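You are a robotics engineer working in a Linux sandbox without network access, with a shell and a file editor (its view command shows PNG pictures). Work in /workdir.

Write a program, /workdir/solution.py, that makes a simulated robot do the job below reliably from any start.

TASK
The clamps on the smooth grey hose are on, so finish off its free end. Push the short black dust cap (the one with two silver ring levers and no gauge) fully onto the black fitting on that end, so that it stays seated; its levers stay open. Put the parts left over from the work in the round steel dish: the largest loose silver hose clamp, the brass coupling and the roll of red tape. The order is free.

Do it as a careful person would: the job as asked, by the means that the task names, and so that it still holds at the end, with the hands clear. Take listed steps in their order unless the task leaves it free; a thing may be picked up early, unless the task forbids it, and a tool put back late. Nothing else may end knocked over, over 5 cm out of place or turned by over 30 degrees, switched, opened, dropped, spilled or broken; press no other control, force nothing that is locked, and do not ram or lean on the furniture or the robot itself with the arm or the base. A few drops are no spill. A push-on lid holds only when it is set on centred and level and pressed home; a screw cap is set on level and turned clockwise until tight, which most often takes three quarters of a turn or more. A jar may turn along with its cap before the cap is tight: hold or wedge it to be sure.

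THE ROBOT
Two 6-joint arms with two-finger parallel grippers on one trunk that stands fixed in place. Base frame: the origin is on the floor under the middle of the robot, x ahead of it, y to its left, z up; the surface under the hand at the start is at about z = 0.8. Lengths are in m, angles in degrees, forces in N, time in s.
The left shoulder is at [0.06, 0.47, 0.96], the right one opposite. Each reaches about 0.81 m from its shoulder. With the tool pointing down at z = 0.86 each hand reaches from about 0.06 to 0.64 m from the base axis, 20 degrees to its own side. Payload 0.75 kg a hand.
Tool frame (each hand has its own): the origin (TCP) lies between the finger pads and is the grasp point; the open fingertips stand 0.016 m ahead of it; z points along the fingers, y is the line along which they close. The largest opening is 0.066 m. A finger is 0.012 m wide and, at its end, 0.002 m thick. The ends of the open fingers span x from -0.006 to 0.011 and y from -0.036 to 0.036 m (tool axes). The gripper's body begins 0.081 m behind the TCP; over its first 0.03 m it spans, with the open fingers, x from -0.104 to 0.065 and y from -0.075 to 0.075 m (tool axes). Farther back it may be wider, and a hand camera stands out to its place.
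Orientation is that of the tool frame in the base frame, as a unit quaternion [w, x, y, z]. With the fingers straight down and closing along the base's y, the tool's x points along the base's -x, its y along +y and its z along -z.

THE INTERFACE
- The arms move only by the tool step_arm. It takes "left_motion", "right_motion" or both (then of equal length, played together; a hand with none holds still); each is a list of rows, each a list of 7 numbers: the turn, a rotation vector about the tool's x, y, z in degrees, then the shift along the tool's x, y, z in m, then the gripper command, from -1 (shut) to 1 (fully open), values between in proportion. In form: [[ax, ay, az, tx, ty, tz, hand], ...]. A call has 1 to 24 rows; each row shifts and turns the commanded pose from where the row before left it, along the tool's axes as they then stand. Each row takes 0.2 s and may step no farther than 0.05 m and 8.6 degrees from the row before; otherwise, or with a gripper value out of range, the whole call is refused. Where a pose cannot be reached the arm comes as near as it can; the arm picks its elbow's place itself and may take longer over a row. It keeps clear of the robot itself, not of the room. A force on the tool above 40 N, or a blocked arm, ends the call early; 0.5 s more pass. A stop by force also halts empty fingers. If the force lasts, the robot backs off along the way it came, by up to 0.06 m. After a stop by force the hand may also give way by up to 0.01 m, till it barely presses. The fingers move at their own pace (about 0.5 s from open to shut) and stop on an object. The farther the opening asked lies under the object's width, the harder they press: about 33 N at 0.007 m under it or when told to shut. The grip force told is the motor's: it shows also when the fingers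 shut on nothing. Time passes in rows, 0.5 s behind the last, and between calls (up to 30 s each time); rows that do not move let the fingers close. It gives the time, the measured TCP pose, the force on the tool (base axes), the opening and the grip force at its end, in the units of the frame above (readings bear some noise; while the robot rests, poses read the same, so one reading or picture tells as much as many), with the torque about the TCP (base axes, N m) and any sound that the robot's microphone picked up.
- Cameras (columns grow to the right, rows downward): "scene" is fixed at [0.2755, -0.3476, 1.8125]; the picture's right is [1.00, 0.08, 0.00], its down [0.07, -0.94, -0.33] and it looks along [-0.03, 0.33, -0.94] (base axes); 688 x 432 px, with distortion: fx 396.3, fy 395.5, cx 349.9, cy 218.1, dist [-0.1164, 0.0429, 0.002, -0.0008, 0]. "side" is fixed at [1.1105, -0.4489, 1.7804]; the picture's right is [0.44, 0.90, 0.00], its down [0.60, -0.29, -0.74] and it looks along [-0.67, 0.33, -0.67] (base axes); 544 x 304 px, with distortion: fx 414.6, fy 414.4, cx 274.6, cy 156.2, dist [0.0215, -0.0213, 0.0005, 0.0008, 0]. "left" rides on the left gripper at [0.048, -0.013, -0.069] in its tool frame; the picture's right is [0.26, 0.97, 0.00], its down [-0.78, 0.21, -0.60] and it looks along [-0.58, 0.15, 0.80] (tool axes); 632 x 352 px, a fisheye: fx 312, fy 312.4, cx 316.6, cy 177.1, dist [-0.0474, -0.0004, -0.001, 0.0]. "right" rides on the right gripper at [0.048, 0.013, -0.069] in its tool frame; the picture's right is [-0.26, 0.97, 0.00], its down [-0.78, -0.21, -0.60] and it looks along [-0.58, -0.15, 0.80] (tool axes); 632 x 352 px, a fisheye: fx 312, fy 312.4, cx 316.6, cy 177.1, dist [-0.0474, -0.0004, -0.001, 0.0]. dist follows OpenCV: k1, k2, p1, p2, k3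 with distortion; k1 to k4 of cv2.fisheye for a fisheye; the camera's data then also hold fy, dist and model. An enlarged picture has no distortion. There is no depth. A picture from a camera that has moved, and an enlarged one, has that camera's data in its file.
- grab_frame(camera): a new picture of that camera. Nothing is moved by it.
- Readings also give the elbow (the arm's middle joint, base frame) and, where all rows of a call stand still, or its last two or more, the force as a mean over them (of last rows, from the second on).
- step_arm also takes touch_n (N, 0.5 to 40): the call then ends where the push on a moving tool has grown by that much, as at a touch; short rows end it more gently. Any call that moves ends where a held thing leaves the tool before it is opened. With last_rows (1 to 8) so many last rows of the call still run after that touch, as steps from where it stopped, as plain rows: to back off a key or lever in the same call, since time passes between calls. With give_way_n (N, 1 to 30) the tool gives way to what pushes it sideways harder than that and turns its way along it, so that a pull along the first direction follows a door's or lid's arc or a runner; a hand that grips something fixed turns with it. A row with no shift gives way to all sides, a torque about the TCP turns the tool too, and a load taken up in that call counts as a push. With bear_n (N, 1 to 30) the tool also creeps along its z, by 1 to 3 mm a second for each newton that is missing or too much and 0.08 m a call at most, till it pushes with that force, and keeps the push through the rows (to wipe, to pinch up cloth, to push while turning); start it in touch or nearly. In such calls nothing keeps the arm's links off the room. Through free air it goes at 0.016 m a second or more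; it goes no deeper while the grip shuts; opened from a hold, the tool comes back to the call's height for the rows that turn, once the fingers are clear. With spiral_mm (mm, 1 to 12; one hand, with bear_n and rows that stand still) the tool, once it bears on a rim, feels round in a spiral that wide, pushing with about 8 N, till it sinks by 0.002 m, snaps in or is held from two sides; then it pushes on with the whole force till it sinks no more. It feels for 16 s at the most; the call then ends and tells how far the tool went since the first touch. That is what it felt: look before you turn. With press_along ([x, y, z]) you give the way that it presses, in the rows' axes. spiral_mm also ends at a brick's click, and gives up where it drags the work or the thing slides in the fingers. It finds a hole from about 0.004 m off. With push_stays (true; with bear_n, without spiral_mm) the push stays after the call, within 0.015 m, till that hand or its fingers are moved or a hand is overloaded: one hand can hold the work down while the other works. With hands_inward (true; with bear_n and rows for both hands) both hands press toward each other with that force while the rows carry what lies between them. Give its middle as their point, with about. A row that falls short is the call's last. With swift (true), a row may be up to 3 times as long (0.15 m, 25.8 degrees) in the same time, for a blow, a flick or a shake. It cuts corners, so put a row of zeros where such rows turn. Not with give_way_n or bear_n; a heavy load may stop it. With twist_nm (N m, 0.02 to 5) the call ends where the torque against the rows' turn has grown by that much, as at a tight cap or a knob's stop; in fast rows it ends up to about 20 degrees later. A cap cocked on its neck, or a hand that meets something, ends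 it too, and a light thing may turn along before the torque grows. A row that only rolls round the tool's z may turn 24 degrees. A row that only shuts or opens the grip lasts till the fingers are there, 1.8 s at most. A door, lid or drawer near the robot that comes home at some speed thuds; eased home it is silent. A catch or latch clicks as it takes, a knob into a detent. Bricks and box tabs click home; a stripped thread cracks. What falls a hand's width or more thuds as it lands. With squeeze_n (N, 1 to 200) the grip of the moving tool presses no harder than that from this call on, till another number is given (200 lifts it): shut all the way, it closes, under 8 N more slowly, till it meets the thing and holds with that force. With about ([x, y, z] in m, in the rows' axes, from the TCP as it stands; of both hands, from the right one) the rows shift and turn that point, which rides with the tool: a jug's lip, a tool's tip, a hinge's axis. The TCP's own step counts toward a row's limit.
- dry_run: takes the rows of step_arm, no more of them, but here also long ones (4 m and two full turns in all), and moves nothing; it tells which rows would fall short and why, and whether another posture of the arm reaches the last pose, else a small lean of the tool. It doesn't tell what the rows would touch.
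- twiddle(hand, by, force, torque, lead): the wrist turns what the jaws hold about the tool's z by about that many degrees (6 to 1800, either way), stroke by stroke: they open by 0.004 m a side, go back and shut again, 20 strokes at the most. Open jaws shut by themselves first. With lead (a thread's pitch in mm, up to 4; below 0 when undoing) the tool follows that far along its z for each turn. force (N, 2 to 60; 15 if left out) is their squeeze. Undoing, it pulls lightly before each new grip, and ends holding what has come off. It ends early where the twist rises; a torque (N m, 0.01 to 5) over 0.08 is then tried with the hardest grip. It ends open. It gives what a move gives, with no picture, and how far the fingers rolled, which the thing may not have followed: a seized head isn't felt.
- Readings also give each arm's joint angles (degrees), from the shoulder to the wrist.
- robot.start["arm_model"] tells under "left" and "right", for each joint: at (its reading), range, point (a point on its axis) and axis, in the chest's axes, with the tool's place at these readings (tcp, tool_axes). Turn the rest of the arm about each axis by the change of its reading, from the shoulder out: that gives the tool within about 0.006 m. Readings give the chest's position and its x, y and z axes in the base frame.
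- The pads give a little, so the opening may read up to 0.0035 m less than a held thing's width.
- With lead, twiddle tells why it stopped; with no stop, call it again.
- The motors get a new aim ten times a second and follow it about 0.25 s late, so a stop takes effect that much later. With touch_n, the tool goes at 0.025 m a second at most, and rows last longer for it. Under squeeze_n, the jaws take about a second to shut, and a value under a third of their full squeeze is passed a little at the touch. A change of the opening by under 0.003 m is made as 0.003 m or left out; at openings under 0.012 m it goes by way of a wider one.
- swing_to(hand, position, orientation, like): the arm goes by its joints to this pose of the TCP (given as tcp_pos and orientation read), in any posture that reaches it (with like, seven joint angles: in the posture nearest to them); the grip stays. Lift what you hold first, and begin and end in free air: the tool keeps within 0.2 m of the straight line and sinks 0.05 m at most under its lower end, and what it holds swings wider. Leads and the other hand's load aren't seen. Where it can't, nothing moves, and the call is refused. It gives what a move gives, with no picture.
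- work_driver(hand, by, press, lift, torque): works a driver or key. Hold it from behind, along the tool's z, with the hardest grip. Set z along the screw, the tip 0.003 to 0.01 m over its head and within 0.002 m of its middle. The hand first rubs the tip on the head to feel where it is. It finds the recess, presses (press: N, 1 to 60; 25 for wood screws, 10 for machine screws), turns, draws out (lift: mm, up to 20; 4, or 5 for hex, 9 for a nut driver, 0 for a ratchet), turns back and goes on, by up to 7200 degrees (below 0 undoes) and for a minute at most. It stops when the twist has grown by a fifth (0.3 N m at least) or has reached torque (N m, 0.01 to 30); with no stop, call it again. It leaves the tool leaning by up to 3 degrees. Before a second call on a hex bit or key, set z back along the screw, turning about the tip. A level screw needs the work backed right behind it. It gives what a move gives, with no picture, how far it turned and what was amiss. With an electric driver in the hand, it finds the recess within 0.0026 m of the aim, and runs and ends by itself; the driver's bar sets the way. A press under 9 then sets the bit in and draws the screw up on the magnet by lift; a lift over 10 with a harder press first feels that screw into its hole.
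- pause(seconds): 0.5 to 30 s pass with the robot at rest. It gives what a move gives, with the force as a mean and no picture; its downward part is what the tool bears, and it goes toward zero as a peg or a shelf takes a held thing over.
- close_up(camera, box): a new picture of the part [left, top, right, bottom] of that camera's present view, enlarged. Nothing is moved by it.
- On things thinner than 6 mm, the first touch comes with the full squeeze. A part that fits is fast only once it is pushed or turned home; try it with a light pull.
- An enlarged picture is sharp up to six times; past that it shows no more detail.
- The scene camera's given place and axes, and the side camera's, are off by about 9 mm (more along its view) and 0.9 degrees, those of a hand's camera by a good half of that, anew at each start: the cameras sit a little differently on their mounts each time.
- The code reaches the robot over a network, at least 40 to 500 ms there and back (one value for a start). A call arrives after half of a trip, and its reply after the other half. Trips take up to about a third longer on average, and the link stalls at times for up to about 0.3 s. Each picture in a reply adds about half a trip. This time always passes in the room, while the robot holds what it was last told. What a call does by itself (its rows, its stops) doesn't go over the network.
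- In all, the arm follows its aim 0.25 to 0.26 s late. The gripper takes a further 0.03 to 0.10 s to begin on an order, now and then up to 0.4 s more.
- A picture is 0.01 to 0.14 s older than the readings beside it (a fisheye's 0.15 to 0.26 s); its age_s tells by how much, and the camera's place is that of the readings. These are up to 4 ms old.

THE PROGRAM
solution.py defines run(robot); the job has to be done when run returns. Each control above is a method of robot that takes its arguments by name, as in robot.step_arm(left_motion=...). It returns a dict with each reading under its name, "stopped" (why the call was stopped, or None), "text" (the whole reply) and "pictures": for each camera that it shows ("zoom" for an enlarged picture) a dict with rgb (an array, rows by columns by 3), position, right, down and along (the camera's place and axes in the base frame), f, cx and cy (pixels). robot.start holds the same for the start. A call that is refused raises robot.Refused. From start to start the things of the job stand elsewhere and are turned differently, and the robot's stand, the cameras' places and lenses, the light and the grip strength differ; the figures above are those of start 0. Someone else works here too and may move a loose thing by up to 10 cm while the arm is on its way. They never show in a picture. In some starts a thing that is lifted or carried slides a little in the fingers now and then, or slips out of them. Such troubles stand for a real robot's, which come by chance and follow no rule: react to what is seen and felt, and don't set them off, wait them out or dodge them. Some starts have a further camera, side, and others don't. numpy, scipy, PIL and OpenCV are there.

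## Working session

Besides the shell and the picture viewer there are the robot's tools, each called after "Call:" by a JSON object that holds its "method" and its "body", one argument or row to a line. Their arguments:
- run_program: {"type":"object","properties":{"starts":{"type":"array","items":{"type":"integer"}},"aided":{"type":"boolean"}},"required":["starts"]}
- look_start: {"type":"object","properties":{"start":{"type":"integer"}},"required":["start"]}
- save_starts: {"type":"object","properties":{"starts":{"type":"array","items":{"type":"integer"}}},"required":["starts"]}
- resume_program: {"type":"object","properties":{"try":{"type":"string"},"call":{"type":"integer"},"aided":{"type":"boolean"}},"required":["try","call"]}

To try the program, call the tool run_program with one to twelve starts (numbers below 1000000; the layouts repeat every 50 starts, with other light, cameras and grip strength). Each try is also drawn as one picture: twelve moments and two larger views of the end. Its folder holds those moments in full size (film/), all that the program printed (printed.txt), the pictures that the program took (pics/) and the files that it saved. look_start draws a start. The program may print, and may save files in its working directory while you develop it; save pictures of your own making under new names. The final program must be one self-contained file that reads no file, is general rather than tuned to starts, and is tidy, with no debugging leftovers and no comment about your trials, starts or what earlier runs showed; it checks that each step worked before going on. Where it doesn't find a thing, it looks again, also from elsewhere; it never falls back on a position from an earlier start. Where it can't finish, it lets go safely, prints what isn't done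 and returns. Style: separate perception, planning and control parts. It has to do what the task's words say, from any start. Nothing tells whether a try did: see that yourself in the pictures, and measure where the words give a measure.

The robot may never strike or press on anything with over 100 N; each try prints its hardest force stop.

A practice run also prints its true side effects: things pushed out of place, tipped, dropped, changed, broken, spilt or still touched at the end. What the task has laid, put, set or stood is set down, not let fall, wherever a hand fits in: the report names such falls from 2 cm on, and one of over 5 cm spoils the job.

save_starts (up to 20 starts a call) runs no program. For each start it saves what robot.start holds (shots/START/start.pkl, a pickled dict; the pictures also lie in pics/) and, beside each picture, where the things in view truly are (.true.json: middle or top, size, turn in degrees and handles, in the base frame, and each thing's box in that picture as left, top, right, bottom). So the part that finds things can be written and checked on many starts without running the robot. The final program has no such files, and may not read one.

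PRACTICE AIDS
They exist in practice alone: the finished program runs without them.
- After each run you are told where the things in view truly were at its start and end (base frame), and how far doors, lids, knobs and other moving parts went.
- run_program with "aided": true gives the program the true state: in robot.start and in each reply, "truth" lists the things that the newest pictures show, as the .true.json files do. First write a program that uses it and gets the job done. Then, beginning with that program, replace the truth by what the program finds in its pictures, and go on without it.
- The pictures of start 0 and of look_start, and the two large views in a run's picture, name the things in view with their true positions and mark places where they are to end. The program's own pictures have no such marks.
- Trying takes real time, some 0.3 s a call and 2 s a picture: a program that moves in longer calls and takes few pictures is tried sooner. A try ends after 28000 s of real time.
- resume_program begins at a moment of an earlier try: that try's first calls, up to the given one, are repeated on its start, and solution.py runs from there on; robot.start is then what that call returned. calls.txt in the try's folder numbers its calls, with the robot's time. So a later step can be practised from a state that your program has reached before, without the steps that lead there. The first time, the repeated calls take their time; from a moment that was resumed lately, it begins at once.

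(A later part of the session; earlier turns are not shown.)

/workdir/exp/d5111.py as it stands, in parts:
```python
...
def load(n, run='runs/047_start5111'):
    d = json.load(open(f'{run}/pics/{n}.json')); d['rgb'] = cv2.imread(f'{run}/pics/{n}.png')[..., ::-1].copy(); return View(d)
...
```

```bash
cd /workdir && for r in 051_start6000 051_start6724; do grep -n -B6 -A6 "MISHAP" runs/$r/dbg.txt | cut -c1-150; echo; done; tools/build.sh src/90_main.py clean; awk 'length>120' solution.py; grep -n "#" solution.py | grep -v "^[0-9]*:# ---"; grep -n "print(\|open(\|pickle\|truth" solution.py; cat src/30_models.py
```

```text
49-     [91] let_go: R p[ 0.253 -0.022  0.82 ] off[ -4.  -4. -13.] w26.9 q[67. 36. 83. -0. 60. -1.] s0.490
50-[93] inspect L tape
51-     [95] spot: {tape: 0.92, cap: 0.81}(0.273 -0.056 0.800 y0 p0)
52-  fit26  score 0.78 moved [-2.   2.   2.4] [-1.6 -0.7  0. ] at [ 0.271 -0.054  0.802] yaw 0.0 pitch 0.7
53-  fit27  score 0.08 moved [-1.7  3.8 -0.2] [ 0.3 -0.5 -0. ] at [ 0.269 -0.05   0.802] yaw 0.0 pitch 1.3
54-  fit28  score 0.12 moved [-17.2   6.1  -3.6] [-6.2 -1.5 -0. ] at [ 0.254 -0.048  0.798] yaw 0.1 pitch 2.2
55:   MISHAP in close_on the left hand lost sight of the red tape
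56-While dealing with the red tape: the left hand lost sight of the red tape.
57-[104] look_round [tape] [tape cap]
58-     [109] search: {cap: 0.91, tape: 0.99} dish(0.300 0.195 0.801 y0 p1) fitting(0.478 -0.310 0.821 y136 p5) cap(0.360 -0.070 0.818 y180 p0) tape(0
59-[109] stow tape
60-[109] inspect L tape
61-     [112] spot: {tape: 0.96, cap: 0.79}(0.268 0.014 0.800 y0 p0)

40-     [59] look_in_dish: coupling(0.032 0.002 0.817 y-91 p2) clamp(-0.007 -0.028 0.817 y-83 p-1)
41-[59] stow tape
42-[60] inspect R tape
43-     [62] spot: {tape: 1.0, cap: 0.8}(0.286 -0.180 0.800 y0 p0)
44-  fit23  score 0.11 moved [17.5 -2.  15.4] [ 1.6  1.7 -0. ] at [ 0.303 -0.182  0.815] yaw 0.0 pitch -1.7
45-  fit24  score 0.29 moved [46.7 -1.7  5.5] [0.7 5.3 0. ] at [ 0.333 -0.182  0.805] yaw 0.0 pitch -5.3
46:   MISHAP in close_on the right hand lost sight of the red tape
47-While dealing with the red tape: the right hand lost sight of the red tape.
48-[66] look_round [tape] [tape cap]
49-     [71] search: {cap: 0.94, tape: 1.0} dish(0.383 0.201 0.799 y0 p-1) fitting(0.462 -0.298 0.821 y136 p5) cap(0.349 -0.061 0.818 y174 p0) tape(0.
50-[71] stow tape
51-[71] inspect R tape
52-     [74] spot: {tape: 1.0, cap: 0.4}(0.340 -0.176 0.800 y0 p0)

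2010 solution.py
21:# Geometry
190:# Perception: fitting solid models to the edges in a picture
493:# Perception: the shapes of the things (mm)
568:# Perception: finding things on the bench
766:# Planning: how an arm's joints carry its hand
773:    STIFFNESS = np.array([2.6, 2.5, 3.0, 1.8, 1.8, 0.26])  # N m a degree
812:# Planning: holds, and places to set things down
815:REACH = 0.572  # from shoulder to wrist, with something to spare
819:SLOTS = {COUPLING: mm(36, 6, 0), CLAMP: mm(-3, -35, 0), TAPE: mm(-20, 20, 0)}  # from the dish's middle
1032:# Planning: the cap and the hose
1097:# Control: the arms and cameras
1312:# Control: looking, and keeping track of where things lie
1430:# Control: taking things and setting them down
1439:    # Height over the hold, the spreads of the look before (mm, degrees), and how near the hand has to come.
1445:        self.known_bench = []  # the footprints of things seen from close by
1483:        # The hose ends beside a wall, so the hand keeps back from there.
1658:# Control: pushing the cap onto the hose's fitting
1673:        self.link = Pose()  # from where the left arm's readings put a thing to where the right arm's do
1937:# The job
1984:            print(f"While dealing with the {kind.name}: {mishap}.")
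2006:            print(f"Not done: the {kind.name} is not", "seated on the fitting." if kind is CAP else "seen in the dish.")


# ---------------------------------------------------------------------------
# Perception: the shapes of the things (mm)
# ---------------------------------------------------------------------------

def cap_model():
    """Origin in the middle of the mouth, x out of it, the open levers along y."""
    parts = [Lathe([(0, 13.45, 0.6), (0, 17.5), (-0.2, 17.85, 0.5), (-0.5, 18), (-34, 18), (-36, 17.1, 0.5),
                    (-37, 14.9), (-37, 0), (-27.3, 0), (-27.3, 12.3), (-1.85, 12.3)]),
             block((-48, -1.2, -8.4), (-37, 1.2, 8.4), weight=0.7)]
    bar = [(-1.55, -3.5), (-1, -4.1), (1, -4.1), (1.55, -3.5), (1.55, 3.5), (1, 4.1), (-1, 4.1), (-1.55, 3.5)]
    wire = [(0.65 * np.cos(a), 8 + 0.65 * np.sin(a)) for a in np.radians(np.arange(0, 360, 60))]
    for side in (Pose(), Pose(R=turn((1, 0, 0), 180))):
        parts += [block((-17.4, 16.6, 5.3), (-4.5, 25.1, 7.6), side, weight=0.7),
                  block((-17.4, 16.6, -7.6), (-4.5, 25.1, -5.3), side, weight=0.7),
                  disc(-8.7, 8.7, 1.0, side @ upright_at(-11, 20.55), crease=1.0, weight=2.0),
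                  disc(-4.6, 4.6, 4.95, side @ upright_at(-14.15, 23.3), crease=0.3),
                  Prism([(0, *p) for p in bar], [(39.1, *p) for p in bar],
                        side @ frame(mm(-6.8, 21.3, 0), heading(50.1)), ends=False),
                  Lathe(wire, side @ upright_at(22.9, 44.7), weight=0.6)]
    return parts


def fitting_model():
    """Origin at the plug's tip, x out of it; with the two clamps and the hose's end."""
    parts = [Lathe([(0, 8.1, 0.7), (0, 10.8, 0.5), (-3, 12.05), (-8.45, 12.05, 0.7), (-10.4, 10.1), (-12.4, 9.1),
                    (-14.4, 9.1), (-16.4, 10.1), (-18.4, 12.05, 0.6), (-25.9, 12.05, 0.4), (-27, 14.3),
                    (-29.7, 15.45), (-30.8, 15.45), (-33.5, 14.3), (-34.7, 11.5), (-34.7, 11.2), (-68, 11.2),
                    (-68, 0), (-20, 0), (-20, 8.1)]),
             Lathe([(-35.3, 11.2), (-35.3, 11.95, 1.0), (-46.6, 11.95, 1.0), (-46.6, 11.2)], weight=1.3),
             Lathe([(-50.7, 9), (-50.7, 13.6, 1.0), (-61.8, 13.6, 1.0), (-61.8, 9)], Pose(mm(0, 1.65, -0.5)))]
    for roll, x, y in ((-14, -56.3, 19.5), (-105, -41, 17.2)):
        screw = Pose(R=turn((1, 0, 0), roll)) @ upright_at(x, y)
        parts += [disc(8.2, 13.8, 4.5, screw, crease=0.5, weight=0.7), disc(-6.7, 8.2, 4.4, screw, weight=0.5)]
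    return parts


def tape_model():
    """Like the other loose things, it has its origin on the bench under its middle."""
    return [Lathe([(19, 17.1, 1.0), (19, 20.2, 1.0), (19, 31, 0.8), (0, 31), (0, 17.1)], upright_at(0, 0))]


def coupling_model():
    """The hull of its two nuts, along x."""
    parts = []
    for end, radius, step in ((25.2, 15.3, 60), (26, 13.8, 30)):
        section = [(radius * np.cos(a), 13.5 + radius * np.sin(a)) for a in np.radians(np.arange(30, 390, step))]
        parts.append(Prism([(-end, *p) for p in section], [(end, *p) for p in section]))
    return parts


def clamp_model():
    """The screw lies on the side of x."""
    screw = frame(mm(24, 0, 5.5), (0, 1, 0))
    return [Lathe([(11, 19.2, 1.0), (11, 20, 1.0), (0, 20), (0, 19.2)], upright_at(0, 0)),
            disc(-8, 8, 4.6, screw, crease=0.5), disc(12, 18, 4.3, screw, crease=0.5)]


def dish_model():
    return [Lathe([(42, 73.5), (42, 75), (0, 66), (0, 0), (11, 0), (11, 63.5, 1.0)], upright_at(0, 0))]


def fingers_model(opening):
    """Both fingers, in the tool frame."""
    parts = []
    for s in (1, -1):
        at = Pose((0, s * opening / 2, 0))
        root = [(-23.4, s * 5.4, -42), (18.7, s * 5.4, -42), (18.7, s * 26.8, -42), (-23.4, s * 26.8, -42)]
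        tip = [(-3.2, 0, 17), (6.8, 0, 17), (6.8, s * 2, 17), (-3.2, s * 2, 17)]
        window = [((0.8, s * 1.6, -1), (x, s * 5, -38)) for x in (-12, 8.3)]
        parts += [Prism(root, tip, at, crease=0.3, ends=False), Marks(window, at),
                  disc(5.4, 28, 12, at @ frame(mm(20, 0, -59), (0, s, 0)), weight=0),
                  block((-28, s * 5.6, -70), (20, s * 28, -42), at, weight=0)]
    return parts
```

```bash
cd /workdir && cp solution.py exp/clean052.py && rm -rf exp/src052 && cp -r src exp/src052 && md5sum solution.py && tail -5 solution.py
```

```text
ac495bc992ece9d4540c6748382254ba  solution.py
            print(f"Not done: the {kind.name} is not", "seated on the fitting." if kind is CAP else "seen in the dish.")


def run(robot):
    Job(robot).do()
```

Call:
{"method": "run_program", "body": {
  "starts": [40,41,42,43,44,45,46,47,48,49]
}}

```text
start 40: the program ran to its end; ended at 424 s after 263 calls; force stops 0; side effects: none; picture: runs/052_start40/film.png
truly, at the start (base frame, m): wide hose clamp middle [0.449, 0.01, 0.805], turned -173.0 degrees; steel parts dish middle [0.359, 0.148, 0.821], turned -18.0 degrees; cam adapter middle [0.478, -0.331, 0.817], turned -132.0 degrees; brass coupling middle [0.319, 0.013, 0.814], turned -7.0 degrees; insulating tape middle [0.296, -0.274, 0.809], turned 23.0 degrees; dust cap second cam lever middle [0.341, -0.104, 0.818], turned to 125.0 degrees (shut 0.0, open 125.0); dust cap middle [0.369, -0.07, 0.818], turned 90.0 degrees; dust cap first cam lever middle [0.341, -0.036, 0.818], turned to 125.0 degrees (shut 0.0, open 125.0); rear clamp screw middle [0.484, -0.359, 0.827], turned to 0.0 degrees (shut 0.0, open 1980.0); nut driver middle [0.528, -0.028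, 0.816], turned 94.0 degrees; gauge coupler first cam lever middle [0.509, 0.191, 0.818], turned to 0.0 degrees (shut 0.0, open 125.0); test valve lever middle [0.516, 0.265, 0.845], turned to 0.0 degrees (shut 0.0, open 90.0); gauge coupler middle [0.532, 0.24, 0.827], turned -177.0 degrees; outlet hose middle [0.608, -0.318, 0.847]; gauge coupler second cam lever middle [0.56, 0.193, 0.818], turned to 0.0 degrees (shut 0.0, open 125.0); timber offcut middle [0.64, -0.314, 0.818], turned 90.0 degrees
truly, at the end (base frame, m): wide hose clamp middle [0.336, 0.124, 0.819], turned -113.0 degrees; steel parts dish middle [0.358, 0.149, 0.821], turned -18.0 degrees; cam adapter middle [0.478, -0.339, 0.817], turned -129.0 degrees; brass coupling middle [0.387, 0.137, 0.828], turned 76.0 degrees; insulating tape middle [0.344, 0.178, 0.829], turned 46.0 degrees; dust cap first cam lever middle [0.456, -0.359, 0.829], turned to 125.0 degrees (shut 0.0, open 125.0); rear clamp screw middle [0.485, -0.367, 0.828], turned to 0.1 degrees (shut 0.0, open 1980.0); dust cap middle [0.455, -0.315, 0.821], turned -129.0 degrees; battery plug middle [0.585, 0.537, 0.893], turned 90.0 degrees; pump rocker switch middle [0.581, 0.594, 0.869], turned to -12.0 degrees (shut -12.0, open 12.0); dust cap second cam lever middle [0.498, -0.307, 0.813], turned to 125.0 degrees (shut 0.0, open 125.0); battery isolator knob middle [0.58, 0.661, 0.877], turned to 0.0 degrees (shut 0.0, open 90.0); test valve lever middle [0.516, 0.265, 0.845], turned to 0.0 degrees (shut 0.0, open 90.0); battery lead middle [0.644, 0.643, 0.987]; worn rubber gasket middle [0.605, 0.45, 0.802], turned 90.0 degrees; outlet hose middle [0.609, -0.32, 0.848]
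truly, parts that move: dust cap second cam lever turns from 0 (shut) to 125 (open) degrees: 125 at the start, 125 to 125 on the way, 125 at the end; dust cap first cam lever turns from 0 (shut) to 125 (open) degrees: 125 at the start, 125 to 125 on the way, 125 at the end; rear clamp screw turns from 0 (shut) to 1980 (open) degrees: 0 at the start, 0 to 0.1 on the way, 0.1 at the end; gauge coupler first cam lever turns from 0 (shut) to 125 (open) degrees: 0 at the start, 0 to 0 on the way, 0 at the end; test valve lever turns from 0 (shut) to 90 (open) degrees: 0 at the start, 0 to 0 on the way, 0 at the end; gauge coupler second cam lever turns from 0 (shut) to 125 (open) degrees: 0 at the start, 0 to 0 on the way, 0 at the end; pump rocker switch turns from -12 (shut) to 12 (open) degrees: -12 at the start, -12 to -12 on the way, -12 at the end; battery isolator knob turns from 0 (shut) to 90 (open) degrees: 0 at the start, 0 to 0 on the way, 0 at the end
While dealing with the red tape: the right hand lost sight of the red tape.

start 41: the program ran to its end; ended at 392 s after 237 calls; force stops 0; side effects: none; picture: runs/052_start41/film.png
truly, at the start (base frame, m): wide hose clamp middle [0.42, 0.124, 0.805], turned 137.0 degrees; steel parts dish middle [0.332, 0.29, 0.821], turned -148.0 degrees; cam adapter middle [0.478, -0.281, 0.817], turned -132.0 degrees; brass coupling middle [0.306, 0.06, 0.814], turned 172.0 degrees; insulating tape middle [0.288, -0.15, 0.809], turned -107.0 degrees; dust cap second cam lever middle [0.341, -0.054, 0.818], turned to 125.0 degrees (shut 0.0, open 125.0); dust cap first cam lever middle [0.341, 0.014, 0.818], turned to 125.0 degrees (shut 0.0, open 125.0); dust cap middle [0.369, -0.02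, 0.818], turned 90.0 degrees; wide clamp screw middle [0.397, 0.129, 0.805], turned to -0.0 degrees (shut 0.0, open 720.0); nut driver middle [0.528, 0.022, 0.816], turned 94.0 degrees; gauge coupler first cam lever middle [0.509, 0.241, 0.818], turned to 0.0 degrees (shut 0.0, open 125.0); rear clamp screw middle [0.484, -0.309, 0.827], turned to 0.0 degrees (shut 0.0, open 1980.0); test valve lever middle [0.516, 0.315, 0.845], turned to 0.0 degrees (shut 0.0, open 90.0); gauge coupler middle [0.532, 0.29, 0.827], turned -177.0 degrees; gauge coupler second cam lever middle [0.56, 0.243, 0.818], turned to 0.0 degrees (shut 0.0, open 125.0); outlet hose middle [0.608, -0.268, 0.847]
truly, at the end (base frame, m): wide hose clamp middle [0.315, 0.263, 0.819], turned -127.0 degrees; steel parts dish middle [0.332, 0.293, 0.821], turned -146.0 degrees; cam adapter middle [0.478, -0.286, 0.817], turned -131.0 degrees; brass coupling middle [0.363, 0.287, 0.828], turned -102.0 degrees; insulating tape middle [0.314, 0.317, 0.823], turned -103.0 degrees; dust cap first cam lever middle [0.455, -0.306, 0.823], turned to 125.0 degrees (shut 0.0, open 125.0); wide clamp screw middle [0.313, 0.239, 0.819], turned to 0.0 degrees (shut 0.0, open 720.0); battery plug middle [0.585, 0.587, 0.893], turned 90.0 degrees; test valve lever middle [0.516, 0.315, 0.845], turned to 0.0 degrees (shut 0.0, open 90.0); front clamp screw middle [0.479, -0.297, 0.805], turned to 0.0 degrees (shut 0.0, open 720.0); dust cap middle [0.456, -0.261, 0.821], turned -130.0 degrees; pump rocker switch middle [0.581, 0.644, 0.869], turned to -12.0 degrees (shut -12.0, open 12.0); gauge coupler middle [0.532, 0.29, 0.827], turned -177.0 degrees; worn rubber gasket middle [0.605, 0.5, 0.802], turned 90.0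 degrees; dust cap second cam lever middle [0.5, -0.253, 0.818], turned to 125.0 degrees (shut 0.0, open 125.0); battery isolator knob middle [0.58, 0.711, 0.877], turned to 0.0 degrees (shut 0.0, open 90.0)
truly, parts that move: dust cap second cam lever turns from 0 (shut) to 125 (open) degrees: 125 at the start, 125 to 125 on the way, 125 at the end; dust cap first cam lever turns from 0 (shut) to 125 (open) degrees: 125 at the start, 125 to 125 on the way, 125 at the end; wide clamp screw turns from 0 (shut) to 720 (open) degrees: -0 at the start, -0 to -0 on the way, 0 at the end; gauge coupler first cam lever turns from 0 (shut) to 125 (open) degrees: 0 at the start, 0 to 0 on the way, 0 at the end; rear clamp screw turns from 0 (shut) to 1980 (open) degrees: 0 at the start, 0 to 0.1 on the way, 0.1 at the end; test valve lever turns from 0 (shut) to 90 (open) degrees: 0 at the start, 0 to 0 on the way, 0 at the end; gauge coupler second cam lever turns from 0 (shut) to 125 (open) degrees: 0 at the start, 0 to 0 on the way, 0 at the end; pump rocker switch turns from -12 (shut) to 12 (open) degrees: -12 at the start, -12 to -12 on the way, -12 at the end

start 42: the program ran to its end; ended at 432 s after 282 calls; force stops 0; side effects: none; picture: runs/052_start42/film.png
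truly, at the start (base frame, m): wide hose clamp middle [0.45, 0.009, 0.805], turned 162.0 degrees; steel parts dish middle [0.355, 0.252, 0.821], turned -58.0 degrees; cam adapter middle [0.478, -0.281, 0.817], turned -132.0 degrees; brass coupling middle [0.329, 0.079, 0.814], turned 168.0 degrees; insulating tape middle [0.258, -0.145, 0.809], turned -105.0 degrees; dust cap first cam lever middle [0.341, 0.014, 0.818], turned to 125.0 degrees (shut 0.0, open 125.0); dust cap middle [0.369, -0.02, 0.818], turned 90.0 degrees; dust cap second cam lever middle [0.341, -0.054, 0.818], turned to 125.0 degrees (shut 0.0, open 125.0); wide clamp screw middle [0.427, 0.004, 0.805], turned to -0.0 degrees (shut 0.0, open 720.0); nut driver middle [0.528, 0.022, 0.816], turned 94.0 degrees; gauge coupler first cam lever middle [0.509, 0.241, 0.818], turned to 0.0 degrees (shut 0.0, open 125.0); test valve lever middle [0.516, 0.315, 0.845], turned to 0.0 degrees (shut 0.0, open 90.0); rear clamp screw middle [0.484, -0.309, 0.827], turned to 0.0 degrees (shut 0.0, open 1980.0); gauge coupler middle [0.532, 0.29, 0.827], turned -177.0 degrees; gauge coupler second cam lever middle [0.56, 0.243, 0.818], turned to 0.0 degrees (shut 0.0, open 125.0); outlet hose middle [0.608, -0.268, 0.847]
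truly, at the end (base frame, m): wide hose clamp middle [0.337, 0.218, 0.819], turned 87.0 degrees; steel parts dish middle [0.35, 0.251, 0.821], turned -52.0 degrees; cam adapter middle [0.479, -0.283, 0.817], turned -132.0 degrees; brass coupling middle [0.382, 0.246, 0.828], turned -101.0 degrees; insulating tape middle [0.339, 0.278, 0.823], turned -68.0 degrees; dust cap first cam lever middle [0.456, -0.302, 0.825], turned to 125.0 degrees (shut 0.0, open 125.0); wide clamp screw middle [0.326, 0.239, 0.819], turned to -0.0 degrees (shut 0.0, open 720.0); battery plug middle [0.585, 0.587, 0.893], turned 90.0 degrees; test valve lever middle [0.516, 0.315, 0.845], turned to 0.0 degrees (shut 0.0, open 90.0); dust cap middle [0.458, -0.257, 0.821], turned -132.0 degrees; pump rocker switch middle [0.581, 0.644, 0.869], turned to -12.0 degrees (shut -12.0, open 12.0); gauge needle middle [0.533, 0.269, 0.855], turned to 0.0 degrees (shut 0.0, open 270.0); gauge coupler middle [0.532, 0.29, 0.827], turned -177.0 degrees; worn rubber gasket middle [0.605, 0.5, 0.802], turned 90.0 degrees; dust cap second cam lever middle [0.501, -0.251, 0.816], turned to 125.0 degrees (shut 0.0, open 125.0); battery isolator knob middle [0.58, 0.711, 0.877], turned to 0.0 degrees (shut 0.0, open 90.0)
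truly, parts that move: dust cap first cam lever turns from 0 (shut) to 125 (open) degrees: 125 at the start, 125 to 125 on the way, 125 at the end; dust cap second cam lever turns from 0 (shut) to 125 (open) degrees: 125 at the start, 125 to 125 on the way, 125 at the end; wide clamp screw turns from 0 (shut) to 720 (open) degrees: -0 at the start, -0 to -0 on the way, -0 at the end; gauge coupler first cam lever turns from 0 (shut) to 125 (open) degrees: 0 at the start, 0 to 0 on the way, 0 at the end; test valve lever turns from 0 (shut) to 90 (open) degrees: 0 at the start, 0 to 0 on the way, 0 at the end; rear clamp screw turns from 0 (shut) to 1980 (open) degrees: 0 at the start, 0 to 0.6 on the way, 0.6 at the end; gauge coupler second cam lever turns from 0 (shut) to 125 (open) degrees: 0 at the start, 0 to 0 on the way, 0 at the end; pump rocker switch turns from -12 (shut) to 12 (open) degrees: -12 at the start, -12 to -12 on the way, -12 at the end
While dealing with the brass coupling: the left hand lost sight of the brass coupling.
While dealing with the brass coupling: the brass coupling slipped out of the left hand.

start 43: the program ran to its end; ended at 368 s after 212 calls; force stops 0; side effects: none; picture: runs/052_start43/film.png
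truly, at the start (base frame, m): wide hose clamp middle [0.381, 0.128, 0.805], turned 166.0 degrees; steel parts dish middle [0.341, 0.349, 0.821], turned -171.0 degrees; cam adapter middle [0.478, -0.23, 0.817], turned -132.0 degrees; brass coupling middle [0.244, 0.189, 0.814], turned 79.0 degrees; insulating tape middle [0.261, 0.065, 0.809], turned 19.0 degrees; dust cap second cam lever middle [0.341, -0.004, 0.818], turned to 125.0 degrees (shut 0.0, open 125.0); dust cap middle [0.369, 0.03, 0.818], turned 90.0 degrees; dust cap first cam lever middle [0.341, 0.065, 0.818], turned to 125.0 degrees (shut 0.0, open 125.0); wide clamp screw middle [0.358, 0.121, 0.805], turned to -0.0 degrees (shut 0.0, open 720.0); nut driver middle [0.528, 0.072, 0.816], turned 94.0 degrees; outlet hose middle [0.608, -0.218, 0.847]; timber offcut middle [0.64, -0.214, 0.818], turned 90.0 degrees; gauge coupler first cam lever middle [0.509, 0.291, 0.818], turned to 0.0 degrees (shut 0.0, open 125.0); test valve lever middle [0.516, 0.365, 0.845], turned to 0.0 degrees (shut 0.0, open 90.0); gauge coupler middle [0.532, 0.34, 0.827], turned -177.0 degrees; gauge coupler second cam lever middle [0.56, 0.293, 0.818], turned to 0.0 degrees (shut 0.0, open 125.0)
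truly, at the end (base frame, m): wide hose clamp middle [0.322, 0.32, 0.819], turned 7.0 degrees; steel parts dish middle [0.341, 0.349, 0.821], turned -171.0 degrees; cam adapter middle [0.478, -0.239, 0.817], turned -129.0 degrees; brass coupling middle [0.372, 0.342, 0.828], turned 68.0 degrees; insulating tape middle [0.325, 0.375, 0.823], turned 28.0 degrees; wide clamp screw middle [0.34, 0.335, 0.819], turned to 0.0 degrees (shut 0.0, open 720.0); test valve lever middle [0.516, 0.365, 0.845], turned to 0.0 degrees (shut 0.0, open 90.0); dust cap first cam lever middle [0.457, -0.259, 0.828], turned to 125.0 degrees (shut 0.0, open 125.0); gauge needle middle [0.533, 0.319, 0.855], turned to 0.0 degrees (shut 0.0, open 270.0); battery plug middle [0.585, 0.638, 0.893], turned 90.0 degrees; gauge coupler middle [0.532, 0.34, 0.827], turned -177.0 degrees; gauge coupler first cam lever middle [0.509, 0.291, 0.818], turned to 0.0 degrees (shut 0.0, open 125.0); dust cap middle [0.456, -0.215, 0.821], turned -129.0 degrees; pump rocker switch middle [0.581, 0.695, 0.869], turned to -12.0 degrees (shut -12.0, open 12.0); worn rubber gasket middle [0.605, 0.55, 0.802], turned 90.0 degrees; gauge coupler second cam lever middle [0.56, 0.293, 0.818], turned to 0.0 degrees (shut 0.0, open 125.0)
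truly, parts that move: dust cap second cam lever turns from 0 (shut) to 125 (open) degrees: 125 at the start, 125 to 125 on the way, 125 at the end; dust cap first cam lever turns from 0 (shut) to 125 (open) degrees: 125 at the start, 125 to 125 on the way, 125 at the end; wide clamp screw turns from 0 (shut) to 720 (open) degrees: -0 at the start, -0 to -0 on the way, 0 at the end; gauge coupler first cam lever turns from 0 (shut) to 125 (open) degrees: 0 at the start, 0 to 0 on the way, 0 at the end; test valve lever turns from 0 (shut) to 90 (open) degrees: 0 at the start, 0 to 0 on the way, 0 at the end; gauge coupler second cam lever turns from 0 (shut) to 125 (open) degrees: 0 at the start, 0 to 0 on the way, 0 at the end; pump rocker switch turns from -12 (shut) to 12 (open) degrees: -12 at the start, -12 to -12 on the way, -12 at the end; battery isolator knob turns from 0 (shut) to 90 (open) degrees: 0 at the start, 0 to 0 on the way, 0 at the end

start 44: the program ran to its end; ended at 401 s after 239 calls; force stops 0; side effects: none; picture: runs/052_start44/film.png
truly, at the start (base frame, m): wide hose clamp middle [0.412, 0.046, 0.805], turned -125.0 degrees; steel parts dish middle [0.368, 0.243, 0.821], turned -154.0 degrees; cam adapter middle [0.478, -0.281, 0.817], turned -132.0 degrees; brass coupling middle [0.27, 0.107, 0.814], turned 4.0 degrees; insulating tape middle [0.29, -0.201, 0.809], turned 75.0 degrees; dust cap first cam lever middle [0.341, 0.014, 0.818], turned to 125.0 degrees (shut 0.0, open 125.0); dust cap middle [0.369, -0.02, 0.818], turned 90.0 degrees; wide clamp screw middle [0.41, 0.022, 0.805], turned to -0.0 degrees (shut 0.0, open 720.0); dust cap second cam lever middle [0.341, -0.054, 0.818], turned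 to 125.0 degrees (shut 0.0, open 125.0); nut driver middle [0.528, 0.022, 0.816], turned 94.0 degrees; gauge coupler first cam lever middle [0.509, 0.241, 0.818], turned to 0.0 degrees (shut 0.0, open 125.0); test valve lever middle [0.516, 0.315, 0.845], turned to 0.0 degrees (shut 0.0, open 90.0); gauge coupler second cam lever middle [0.56, 0.243, 0.818], turned to 0.0 degrees (shut 0.0, open 125.0); gauge coupler middle [0.532, 0.29, 0.827], turned -177.0 degrees; rear clamp screw middle [0.484, -0.309, 0.827], turned to 0.0 degrees (shut 0.0, open 1980.0); hose clamp middle [0.622, 0.36, 0.809], turned -170.0 degrees
truly, at the end (base frame, m): wide hose clamp middle [0.346, 0.217, 0.819], turned 20.0 degrees; steel parts dish middle [0.368, 0.243, 0.821], turned -154.0 degrees; cam adapter middle [0.478, -0.285, 0.817], turned -131.0 degrees; brass coupling middle [0.397, 0.232, 0.828], turned 74.0 degrees; insulating tape middle [0.351, 0.268, 0.823], turned 80.0 degrees; dust cap first cam lever middle [0.455, -0.305, 0.826], turned to 125.0 degrees (shut 0.0, open 125.0); battery plug middle [0.585, 0.587, 0.893], turned 90.0 degrees; rear clamp screw middle [0.485, -0.313, 0.828], turned to 0.6 degrees (shut 0.0, open 1980.0); wide clamp screw middle [0.361, 0.235, 0.819], turned to 0.0 degrees (shut 0.0, open 720.0); test valve lever middle [0.516, 0.315, 0.845], turned to 0.0 degrees (shut 0.0, open 90.0); dust cap middle [0.456, -0.261, 0.821], turned -130.0 degrees; pump rocker switch middle [0.581, 0.644, 0.869], turned to -12.0 degrees (shut -12.0, open 12.0); gauge needle middle [0.533, 0.269, 0.855], turned to 0.0 degrees (shut 0.0, open 270.0); gauge coupler middle [0.532, 0.29, 0.827], turned -177.0 degrees; worn rubber gasket middle [0.605, 0.5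, 0.802], turned 90.0 degrees; battery isolator knob middle [0.58, 0.711, 0.877], turned to 0.0 degrees (shut 0.0, open 90.0)
truly, parts that move: dust cap first cam lever turns from 0 (shut) to 125 (open) degrees: 125 at the start, 125 to 125 on the way, 125 at the end; wide clamp screw turns from 0 (shut) to 720 (open) degrees: -0 at the start, -0 to -0 on the way, 0 at the end; dust cap second cam lever turns from 0 (shut) to 125 (open) degrees: 125 at the start, 125 to 125 on the way, 125 at the end; gauge coupler first cam lever turns from 0 (shut) to 125 (open) degrees: 0 at the start, 0 to 0 on the way, 0 at the end; test valve lever turns from 0 (shut) to 90 (open) degrees: 0 at the start, 0 to 0 on the way, 0 at the end; gauge coupler second cam lever turns from 0 (shut) to 125 (open) degrees: 0 at the start, 0 to 0 on the way, 0 at the end; rear clamp screw turns from 0 (shut) to 1980 (open) degrees: 0 at the start, 0 to 0.6 on the way, 0.6 at the end; pump rocker switch turns from -12 (shut) to 12 (open) degrees: -12 at the start, -12 to -12 on the way, -12 at the end

start 45: the program ran to its end; ended at 385 s after 250 calls; force stops 0; side effects: none; picture: runs/052_start45/film.png
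truly, at the start (base frame, m): wide hose clamp middle [0.435, 0.016, 0.805], turned 71.0 degrees; steel parts dish middle [0.401, 0.195, 0.821], turned -65.0 degrees; cam adapter middle [0.528, -0.331, 0.817], turned -132.0 degrees; brass coupling middle [0.34, -0.043, 0.814], turned 46.0 degrees; insulating tape middle [0.374, -0.208, 0.809], turned -26.0 degrees; wide clamp screw middle [0.431, 0.039, 0.805], turned to -0.0 degrees (shut 0.0, open 720.0); dust cap first cam lever middle [0.391, -0.036, 0.818], turned to 125.0 degrees (shut 0.0, open 125.0); dust cap middle [0.419, -0.07, 0.818], turned 90.0 degrees; dust cap second cam lever middle [0.391, -0.104, 0.818], turned to 125.0 degrees (shut 0.0, open 125.0); gauge coupler first cam lever middle [0.559, 0.191, 0.818], turned to 0.0 degrees (shut 0.0, open 125.0); nut driver middle [0.578, -0.028, 0.816], turned 94.0 degrees; test valve lever middle [0.566, 0.265, 0.845], turned to 0.0 degrees (shut 0.0, open 90.0); gauge coupler middle [0.582, 0.24, 0.827], turned -177.0 degrees; gauge coupler second cam lever middle [0.61, 0.193, 0.818], turned to 0.0 degrees (shut 0.0, open 125.0); rear clamp screw middle [0.534, -0.359, 0.827], turned to 0.0 degrees (shut 0.0, open 1980.0); hose clamp middle [0.672, 0.31, 0.809], turned -170.0 degrees
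truly, at the end (base frame, m): wide hose clamp middle [0.382, 0.17, 0.819], turned 29.0 degrees; steel parts dish middle [0.398, 0.201, 0.821], turned -63.0 degrees; cam adapter middle [0.527, -0.335, 0.817], turned -131.0 degrees; brass coupling middle [0.425, 0.207, 0.828], turned 75.0 degrees; insulating tape middle [0.375, 0.221, 0.823], turned 16.0 degrees; dust cap first cam lever middle [0.505, -0.354, 0.828], turned to 125.0 degrees (shut 0.0, open 125.0); rear clamp screw middle [0.534, -0.363, 0.828], turned to 0.0 degrees (shut 0.0, open 1980.0); dust cap middle [0.505, -0.31, 0.821], turned -130.0 degrees; battery plug middle [0.635, 0.537, 0.893], turned 90.0 degrees; wide clamp screw middle [0.394, 0.191, 0.819], turned to 0.0 degrees (shut 0.0, open 720.0); pump rocker switch middle [0.631, 0.594, 0.869], turned to -12.0 degrees (shut -12.0, open 12.0); dust cap second cam lever middle [0.549, -0.303, 0.813], turned to 125.0 degrees (shut 0.0, open 125.0); test valve lever middle [0.566, 0.265, 0.845], turned to 0.0 degrees (shut 0.0, open 90.0); battery lead middle [0.694, 0.643, 0.987]; gauge needle middle [0.583, 0.219, 0.855], turned to 0.0 degrees (shut 0.0, open 270.0); gauge coupler middle [0.582, 0.24, 0.827], turned -177.0 degrees
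truly, parts that move: wide clamp screw turns from 0 (shut) to 720 (open) degrees: -0 at the start, -0 to -0 on the way, 0 at the end; dust cap first cam lever turns from 0 (shut) to 125 (open) degrees: 125 at the start, 125 to 125 on the way, 125 at the end; dust cap second cam lever turns from 0 (shut) to 125 (open) degrees: 125 at the start, 125 to 125 on the way, 125 at the end; gauge coupler first cam lever turns from 0 (shut) to 125 (open) degrees: 0 at the start, 0 to 0 on the way, 0 at the end; test valve lever turns from 0 (shut) to 90 (open) degrees: 0 at the start, 0 to 0 on the way, 0 at the end; gauge coupler second cam lever turns from 0 (shut) to 125 (open) degrees: 0 at the start, 0 to 0 on the way, 0 at the end; rear clamp screw turns from 0 (shut) to 1980 (open) degrees: 0 at the start, 0 to 0 on the way, 0 at the end; pump rocker switch turns from -12 (shut) to 12 (open) degrees: -12 at the start, -12 to -12 on the way, -12 at the end

start 46: the program ran to its end; ended at 417 s after 232 calls; force stops 2, the hardest at 40 N; side effects: none; picture: runs/052_start46/film.png
truly, at the start (base frame, m): wide hose clamp middle [0.475, 0.148, 0.805], turned 46.0 degrees; steel parts dish middle [0.393, 0.302, 0.821], turned -116.0 degrees; cam adapter middle [0.528, -0.281, 0.817], turned -132.0 degrees; brass coupling middle [0.319, 0.12, 0.814], turned -133.0 degrees; insulating tape middle [0.315, -0.057, 0.809], turned -154.0 degrees; wide clamp screw middle [0.48, 0.171, 0.805], turned to -0.0 degrees (shut 0.0, open 720.0); dust cap first cam lever middle [0.391, 0.014, 0.818], turned to 125.0 degrees (shut 0.0, open 125.0); dust cap second cam lever middle [0.391, -0.054, 0.818], turned to 125.0 degrees (shut 0.0, open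 125.0); gauge coupler first cam lever middle [0.559, 0.241, 0.818], turned to 0.0 degrees (shut 0.0, open 125.0); test valve lever middle [0.566, 0.315, 0.845], turned to 0.0 degrees (shut 0.0, open 90.0); dust cap middle [0.419, -0.02, 0.818], turned 90.0 degrees; gauge coupler middle [0.582, 0.29, 0.827], turned -177.0 degrees; nut driver middle [0.578, 0.022, 0.816], turned 94.0 degrees; gauge coupler second cam lever middle [0.61, 0.243, 0.818], turned to 0.0 degrees (shut 0.0, open 125.0); hose clamp middle [0.672, 0.36, 0.809], turned -170.0 degrees; rear clamp screw middle [0.534, -0.309, 0.827], turned to 0.0 degrees (shut 0.0, open 1980.0)
truly, at the end (base frame, m): wide hose clamp middle [0.372, 0.277, 0.819], turned 14.0 degrees; steel parts dish middle [0.393, 0.302, 0.821], turned -116.0 degrees; cam adapter middle [0.528, -0.289, 0.817], turned -129.0 degrees; brass coupling middle [0.424, 0.293, 0.828], turned -108.0 degrees; insulating tape middle [0.379, 0.325, 0.829], turned -160.0 degrees; wide clamp screw middle [0.389, 0.294, 0.819], turned to 0.0 degrees (shut 0.0, open 720.0); dust cap first cam lever middle [0.506, -0.309, 0.826], turned to 125.0 degrees (shut 0.0, open 125.0); dust cap middle [0.505, -0.265, 0.821], turned -129.0 degrees; test valve lever middle [0.566, 0.315, 0.845], turned to 0.0 degrees (shut 0.0, open 90.0); battery plug middle [0.635, 0.587, 0.893], turned 90.0 degrees; pump rocker switch middle [0.631, 0.644, 0.869], turned to -12.0 degrees (shut -12.0, open 12.0); dust cap second cam lever middle [0.549, -0.256, 0.815], turned to 125.0 degrees (shut 0.0, open 125.0); gauge coupler middle [0.582, 0.29, 0.827], turned -177.0 degrees; gauge coupler first cam lever middle [0.559, 0.241, 0.818], turned to 0.0 degrees (shut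 0.0, open 125.0); worn rubber gasket middle [0.655, 0.5, 0.802], turned 90.0 degrees; battery isolator knob middle [0.629, 0.711, 0.877], turned to 0.0 degrees (shut 0.0, open 90.0)
truly, parts that move: wide clamp screw turns from 0 (shut) to 720 (open) degrees: -0 at the start, -0 to -0 on the way, 0 at the end; dust cap first cam lever turns from 0 (shut) to 125 (open) degrees: 125 at the start, 125 to 125 on the way, 125 at the end; dust cap second cam lever turns from 0 (shut) to 125 (open) degrees: 125 at the start, 125 to 125 on the way, 125 at the end; gauge coupler first cam lever turns from 0 (shut) to 125 (open) degrees: 0 at the start, 0 to 0 on the way, 0 at the end; test valve lever turns from 0 (shut) to 90 (open) degrees: 0 at the start, 0 to 0 on the way, 0 at the end; gauge coupler second cam lever turns from 0 (shut) to 125 (open) degrees: 0 at the start, 0 to 0 on the way, 0 at the end; rear clamp screw turns from 0 (shut) to 1980 (open) degrees: 0 at the start, 0 to 3.5 on the way, 3.5 at the end; pump rocker switch turns from -12 (shut) to 12 (open) degrees: -12 at the start, -12 to -12 on the way, -12 at the end

start 47: the program ran to its end; ended at 354 s after 242 calls; force stops 1, the hardest at 40 N; side effects: none; picture: runs/052_start47/film.png
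truly, at the start (base frame, m): wide hose clamp middle [0.438, 0.039, 0.805], turned -4.0 degrees; steel parts dish middle [0.375, 0.184, 0.821], turned -177.0 degrees; cam adapter middle [0.528, -0.331, 0.817], turned -132.0 degrees; brass coupling middle [0.358, 0.06, 0.814], turned 154.0 degrees; insulating tape middle [0.333, -0.122, 0.809], turned 6.0 degrees; dust cap second cam lever middle [0.391, -0.104, 0.818], turned to 125.0 degrees (shut 0.0, open 125.0); dust cap middle [0.419, -0.07, 0.818], turned 90.0 degrees; dust cap first cam lever middle [0.391, -0.036, 0.818], turned to 125.0 degrees (shut 0.0, open 125.0); wide clamp screw middle [0.459, 0.049, 0.805], turned to -0.0 degrees (shut 0.0, open 720.0); gauge coupler first cam lever middle [0.559, 0.191, 0.818], turned to 0.0 degrees (shut 0.0, open 125.0); nut driver middle [0.578, -0.028, 0.816], turned 94.0 degrees; test valve lever middle [0.566, 0.265, 0.845], turned to 0.0 degrees (shut 0.0, open 90.0); gauge coupler middle [0.582, 0.24, 0.827], turned -177.0 degrees; rear clamp screw middle [0.534, -0.359, 0.827], turned to 0.0 degrees (shut 0.0, open 1980.0); outlet hose middle [0.658, -0.318, 0.847]; hose clamp middle [0.672, 0.31, 0.809], turned -170.0 degrees
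truly, at the end (base frame, m): wide hose clamp middle [0.355, 0.158, 0.819], turned -98.0 degrees; steel parts dish middle [0.374, 0.187, 0.821], turned -179.0 degrees; cam adapter middle [0.529, -0.339, 0.817], turned -129.0 degrees; brass coupling middle [0.405, 0.182, 0.828], turned -115.0 degrees; insulating tape middle [0.361, 0.214, 0.823], turned -1.0 degrees; dust cap first cam lever middle [0.507, -0.36, 0.825], turned to 125.0 degrees (shut 0.0, open 125.0); rear clamp screw middle [0.537, -0.367, 0.828], turned to 0.0 degrees (shut 0.0, open 1980.0); dust cap middle [0.507, -0.315, 0.821], turned -129.0 degrees; dust cap second cam lever middle [0.55, -0.307, 0.817], turned to 125.0 degrees (shut 0.0, open 125.0); test valve lever middle [0.566, 0.265, 0.845], turned to 0.0 degrees (shut 0.0, open 90.0); wide clamp screw middle [0.365, 0.136, 0.819], turned to 0.0 degrees (shut 0.0, open 720.0); outlet hose middle [0.659, -0.32, 0.849]; gauge needle middle [0.583, 0.219, 0.855], turned to 0.0 degrees (shut 0.0, open 270.0); gauge coupler middle [0.582, 0.24, 0.827], turned -177.0 degrees
truly, parts that move: dust cap second cam lever turns from 0 (shut) to 125 (open) degrees: 125 at the start, 125 to 125 on the way, 125 at the end; dust cap first cam lever turns from 0 (shut) to 125 (open) degrees: 125 at the start, 125 to 125 on the way, 125 at the end; wide clamp screw turns from 0 (shut) to 720 (open) degrees: -0 at the start, -0 to -0 on the way, 0 at the end; gauge coupler first cam lever turns from 0 (shut) to 125 (open) degrees: 0 at the start, 0 to 0 on the way, 0 at the end; test valve lever turns from 0 (shut) to 90 (open) degrees: 0 at the start, 0 to 0 on the way, 0 at the end; rear clamp screw turns from 0 (shut) to 1980 (open) degrees: 0 at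 the start, 0 to 0 on the way, 0 at the end; spare clamp screw turns from 0 (shut) to 720 (open) degrees: 0 at the start, 0 to 0 on the way, 0 at the end; gauge coupler second cam lever turns from 0 (shut) to 125 (open) degrees: 0 at the start, 0 to 0 on the way, 0 at the end

start 48: the program ran to its end; ended at 387 s after 246 calls; force stops 0; side effects: none; picture: runs/052_start48/film.png
truly, at the start (base frame, m): wide hose clamp middle [0.513, 0.048, 0.805], turned 104.0 degrees; steel parts dish middle [0.396, 0.269, 0.821], turned -56.0 degrees; cam adapter middle [0.528, -0.281, 0.817], turned -132.0 degrees; brass coupling middle [0.358, 0.06, 0.814], turned 180.0 degrees; insulating tape middle [0.357, -0.161, 0.809], turned 114.0 degrees; dust cap first cam lever middle [0.391, 0.014, 0.818], turned to 125.0 degrees (shut 0.0, open 125.0); dust cap middle [0.419, -0.02, 0.818], turned 90.0 degrees; wide clamp screw middle [0.496, 0.065, 0.805], turned to -0.0 degrees (shut 0.0, open 720.0); dust cap second cam lever middle [0.391, -0.054, 0.818], turned to 125.0 degrees (shut 0.0, open 125.0); gauge coupler first cam lever middle [0.559, 0.241, 0.818], turned to 0.0 degrees (shut 0.0, open 125.0); nut driver middle [0.578, 0.022, 0.816], turned 94.0 degrees; test valve lever middle [0.566, 0.315, 0.845], turned to 0.0 degrees (shut 0.0, open 90.0); gauge coupler middle [0.582, 0.29, 0.827], turned -177.0 degrees; gauge coupler second cam lever middle [0.61, 0.243, 0.818], turned to 0.0 degrees (shut 0.0, open 125.0); rear clamp screw middle [0.534, -0.309, 0.827], turned to 0.0 degrees (shut 0.0, open 1980.0); outlet hose middle [0.658, -0.268, 0.847]
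truly, at the end (base frame, m): wide hose clamp middle [0.373, 0.241, 0.819], turned 21.0 degrees; steel parts dish middle [0.396, 0.269, 0.821], turned -56.0 degrees; cam adapter middle [0.528, -0.289, 0.817], turned -129.0 degrees; brass coupling middle [0.423, 0.26, 0.828], turned -106.0 degrees; insulating tape middle [0.381, 0.296, 0.823], turned -169.0 degrees; wide clamp screw middle [0.388, 0.259, 0.819], turned to 0.0 degrees (shut 0.0, open 720.0); dust cap first cam lever middle [0.506, -0.31, 0.825], turned to 125.0 degrees (shut 0.0, open 125.0); rear clamp screw middle [0.535, -0.317, 0.828], turned to 0.0 degrees (shut 0.0, open 1980.0); dust cap middle [0.505, -0.266, 0.821], turned -129.0 degrees; test valve lever middle [0.566, 0.315, 0.845], turned to 0.0 degrees (shut 0.0, open 90.0); battery plug middle [0.635, 0.587, 0.893], turned 90.0 degrees; pump rocker switch middle [0.631, 0.644, 0.869], turned to -12.0 degrees (shut -12.0, open 12.0); gauge needle middle [0.583, 0.269, 0.855], turned to 0.0 degrees (shut 0.0, open 270.0); dust cap second cam lever middle [0.548, -0.257, 0.816], turned to 125.0 degrees (shut 0.0, open 125.0); gauge coupler middle [0.582, 0.29, 0.827], turned -177.0 degrees; gauge coupler first cam lever middle [0.559, 0.241, 0.818], turned to 0.0 degrees (shut 0.0, open 125.0)
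truly, parts that move: dust cap first cam lever turns from 0 (shut) to 125 (open) degrees: 125 at the start, 125 to 125 on the way, 125 at the end; wide clamp screw turns from 0 (shut) to 720 (open) degrees: -0 at the start, -0 to -0 on the way, 0 at the end; dust cap second cam lever turns from 0 (shut) to 125 (open) degrees: 125 at the start, 125 to 125 on the way, 125 at the end; gauge coupler first cam lever turns from 0 (shut) to 125 (open) degrees: 0 at the start, 0 to 0 on the way, 0 at the end; test valve lever turns from 0 (shut) to 90 (open) degrees: 0 at the start, 0 to 0 on the way, 0 at the end; gauge coupler second cam lever turns from 0 (shut) to 125 (open) degrees: 0 at the start, 0 to 0 on the way, 0 at the end; rear clamp screw turns from 0 (shut) to 1980 (open) degrees: 0 at the start, 0 to 0 on the way, 0 at the end; pump rocker switch turns from -12 (shut) to 12 (open) degrees: -12 at the start, -12 to -12 on the way, -12 at the end

start 49: the program ran to its end; ended at 376 s after 247 calls; force stops 0; side effects: none; picture: runs/052_start49/film.png
truly, at the start (base frame, m): wide hose clamp middle [0.386, 0.041, 0.805], turned -149.0 degrees; steel parts dish middle [0.366, 0.215, 0.821], turned 159.0 degrees; cam adapter middle [0.478, -0.331, 0.817], turned -132.0 degrees; brass coupling middle [0.315, 0.047, 0.814], turned 85.0 degrees; insulating tape middle [0.293, -0.176, 0.809], turned 134.0 degrees; dust cap second cam lever middle [0.341, -0.104, 0.818], turned to 125.0 degrees (shut 0.0, open 125.0); wide clamp screw middle [0.374, 0.02, 0.805], turned to -0.0 degrees (shut 0.0, open 720.0); dust cap middle [0.369, -0.07, 0.818], turned 90.0 degrees; dust cap first cam lever middle [0.341, -0.036, 0.818], turned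 to 125.0 degrees (shut 0.0, open 125.0); nut driver middle [0.528, -0.028, 0.816], turned 94.0 degrees; gauge coupler first cam lever middle [0.509, 0.191, 0.818], turned to 0.0 degrees (shut 0.0, open 125.0); gauge needle middle [0.533, 0.219, 0.855], turned to 0.0 degrees (shut 0.0, open 270.0); rear clamp screw middle [0.484, -0.359, 0.827], turned to 0.0 degrees (shut 0.0, open 1980.0); test valve lever middle [0.516, 0.265, 0.845], turned to 0.0 degrees (shut 0.0, open 90.0); pump outlet clamp screw middle [0.634, -0.206, 0.855], turned to 630.0 degrees (shut 0.0, open 720.0); gauge coupler middle [0.532, 0.24, 0.827], turned -177.0 degrees
truly, at the end (base frame, m): wide hose clamp middle [0.344, 0.188, 0.819], turned 12.0 degrees; steel parts dish middle [0.366, 0.215, 0.821], turned 158.0 degrees; cam adapter middle [0.477, -0.335, 0.817], turned -130.0 degrees; brass coupling middle [0.396, 0.204, 0.828], turned 68.0 degrees; insulating tape middle [0.353, 0.243, 0.823], turned 135.0 degrees; dust cap first cam lever middle [0.454, -0.355, 0.826], turned to 125.0 degrees (shut 0.0, open 125.0); rear clamp screw middle [0.484, -0.364, 0.828], turned to 5.4 degrees (shut 0.0, open 1980.0); dust cap middle [0.455, -0.311, 0.821], turned -130.0 degrees; battery plug middle [0.585, 0.537, 0.893], turned 90.0 degrees; dust cap second cam lever middle [0.498, -0.303, 0.815], turned to 125.0 degrees (shut 0.0, open 125.0); wide clamp screw middle [0.362, 0.205, 0.819], turned to -0.0 degrees (shut 0.0, open 720.0); test valve lever middle [0.516, 0.265, 0.845], turned to 0.0 degrees (shut 0.0, open 90.0); worn rubber gasket middle [0.605, 0.45, 0.802], turned 90.0 degrees; outlet hose middle [0.608, -0.319, 0.848]; gauge needle middle [0.533, 0.219, 0.855], turned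 to 0.0 degrees (shut 0.0, open 270.0); gauge coupler middle [0.532, 0.24, 0.827], turned -177.0 degrees
truly, parts that move: dust cap second cam lever turns from 0 (shut) to 125 (open) degrees: 125 at the start, 125 to 125 on the way, 125 at the end; wide clamp screw turns from 0 (shut) to 720 (open) degrees: -0 at the start, -0 to -0 on the way, -0 at the end; dust cap first cam lever turns from 0 (shut) to 125 (open) degrees: 125 at the start, 125 to 125 on the way, 125 at the end; gauge coupler first cam lever turns from 0 (shut) to 125 (open) degrees: 0 at the start, 0 to 0 on the way, 0 at the end; gauge needle turns from 0 (shut) to 270 (open) degrees: 0 at the start, 0 to 0 on the way, 0 at the end; rear clamp screw turns from 0 (shut) to 1980 (open) degrees: 0 at the start, 0 to 5.4 on the way, 5.4 at the end; test valve lever turns from 0 (shut) to 90 (open) degrees: 0 at the start, 0 to 0 on the way, 0 at the end; pump outlet clamp screw turns from 0 (shut) to 720 (open) degrees: 630 at the start, 630 to 630 on the way, 630 at the end
```

```bash
cd /workdir && md5sum solution.py exp/clean052.py runs/052_start40/solution.py && python3 - <<'EOF'
import glob, cv2, json, numpy as np
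dish, cap = [], []
for s in range(40, 50):
    fs = sorted(glob.glob(f'runs/052_start{s}/pics/*_zoom.png'))
    cams = [json.load(open(f[:-4] + '.json'))['position'] for f in fs]
    k = max(i for i, c in enumerate(cams) if np.linalg.norm(np.array(c) - cams[-1]) > 0.05)
    for out, f in ((cap, fs[k]), (dish, fs[k + 1])):
        im = cv2.resize(cv2.imread(f), (300, 300), interpolation=cv2.INTER_AREA)
        if out is cap: im = (255 * (im / 255.) ** 0.6).astype(np.uint8)
        cv2.putText(im, str(s), (5, 22), 0, 0.7, (0, 255, 255), 2); out.append(im)
cv2.imwrite('v/final.png', np.vstack([np.hstack(r) for r in (dish[:5], dish[5:], cap[:5], cap[5:])]))
EOF
grep -H . runs/052_start4?/printed.txt
```

```text
ac495bc992ece9d4540c6748382254ba  solution.py
ac495bc992ece9d4540c6748382254ba  exp/clean052.py
ac495bc992ece9d4540c6748382254ba  runs/052_start40/solution.py
runs/052_start40/printed.txt:While dealing with the red tape: the right hand lost sight of the red tape.
runs/052_start42/printed.txt:While dealing with the brass coupling: the left hand lost sight of the brass coupling.
runs/052_start42/printed.txt:While dealing with the brass coupling: the brass coupling slipped out of the left hand.
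```

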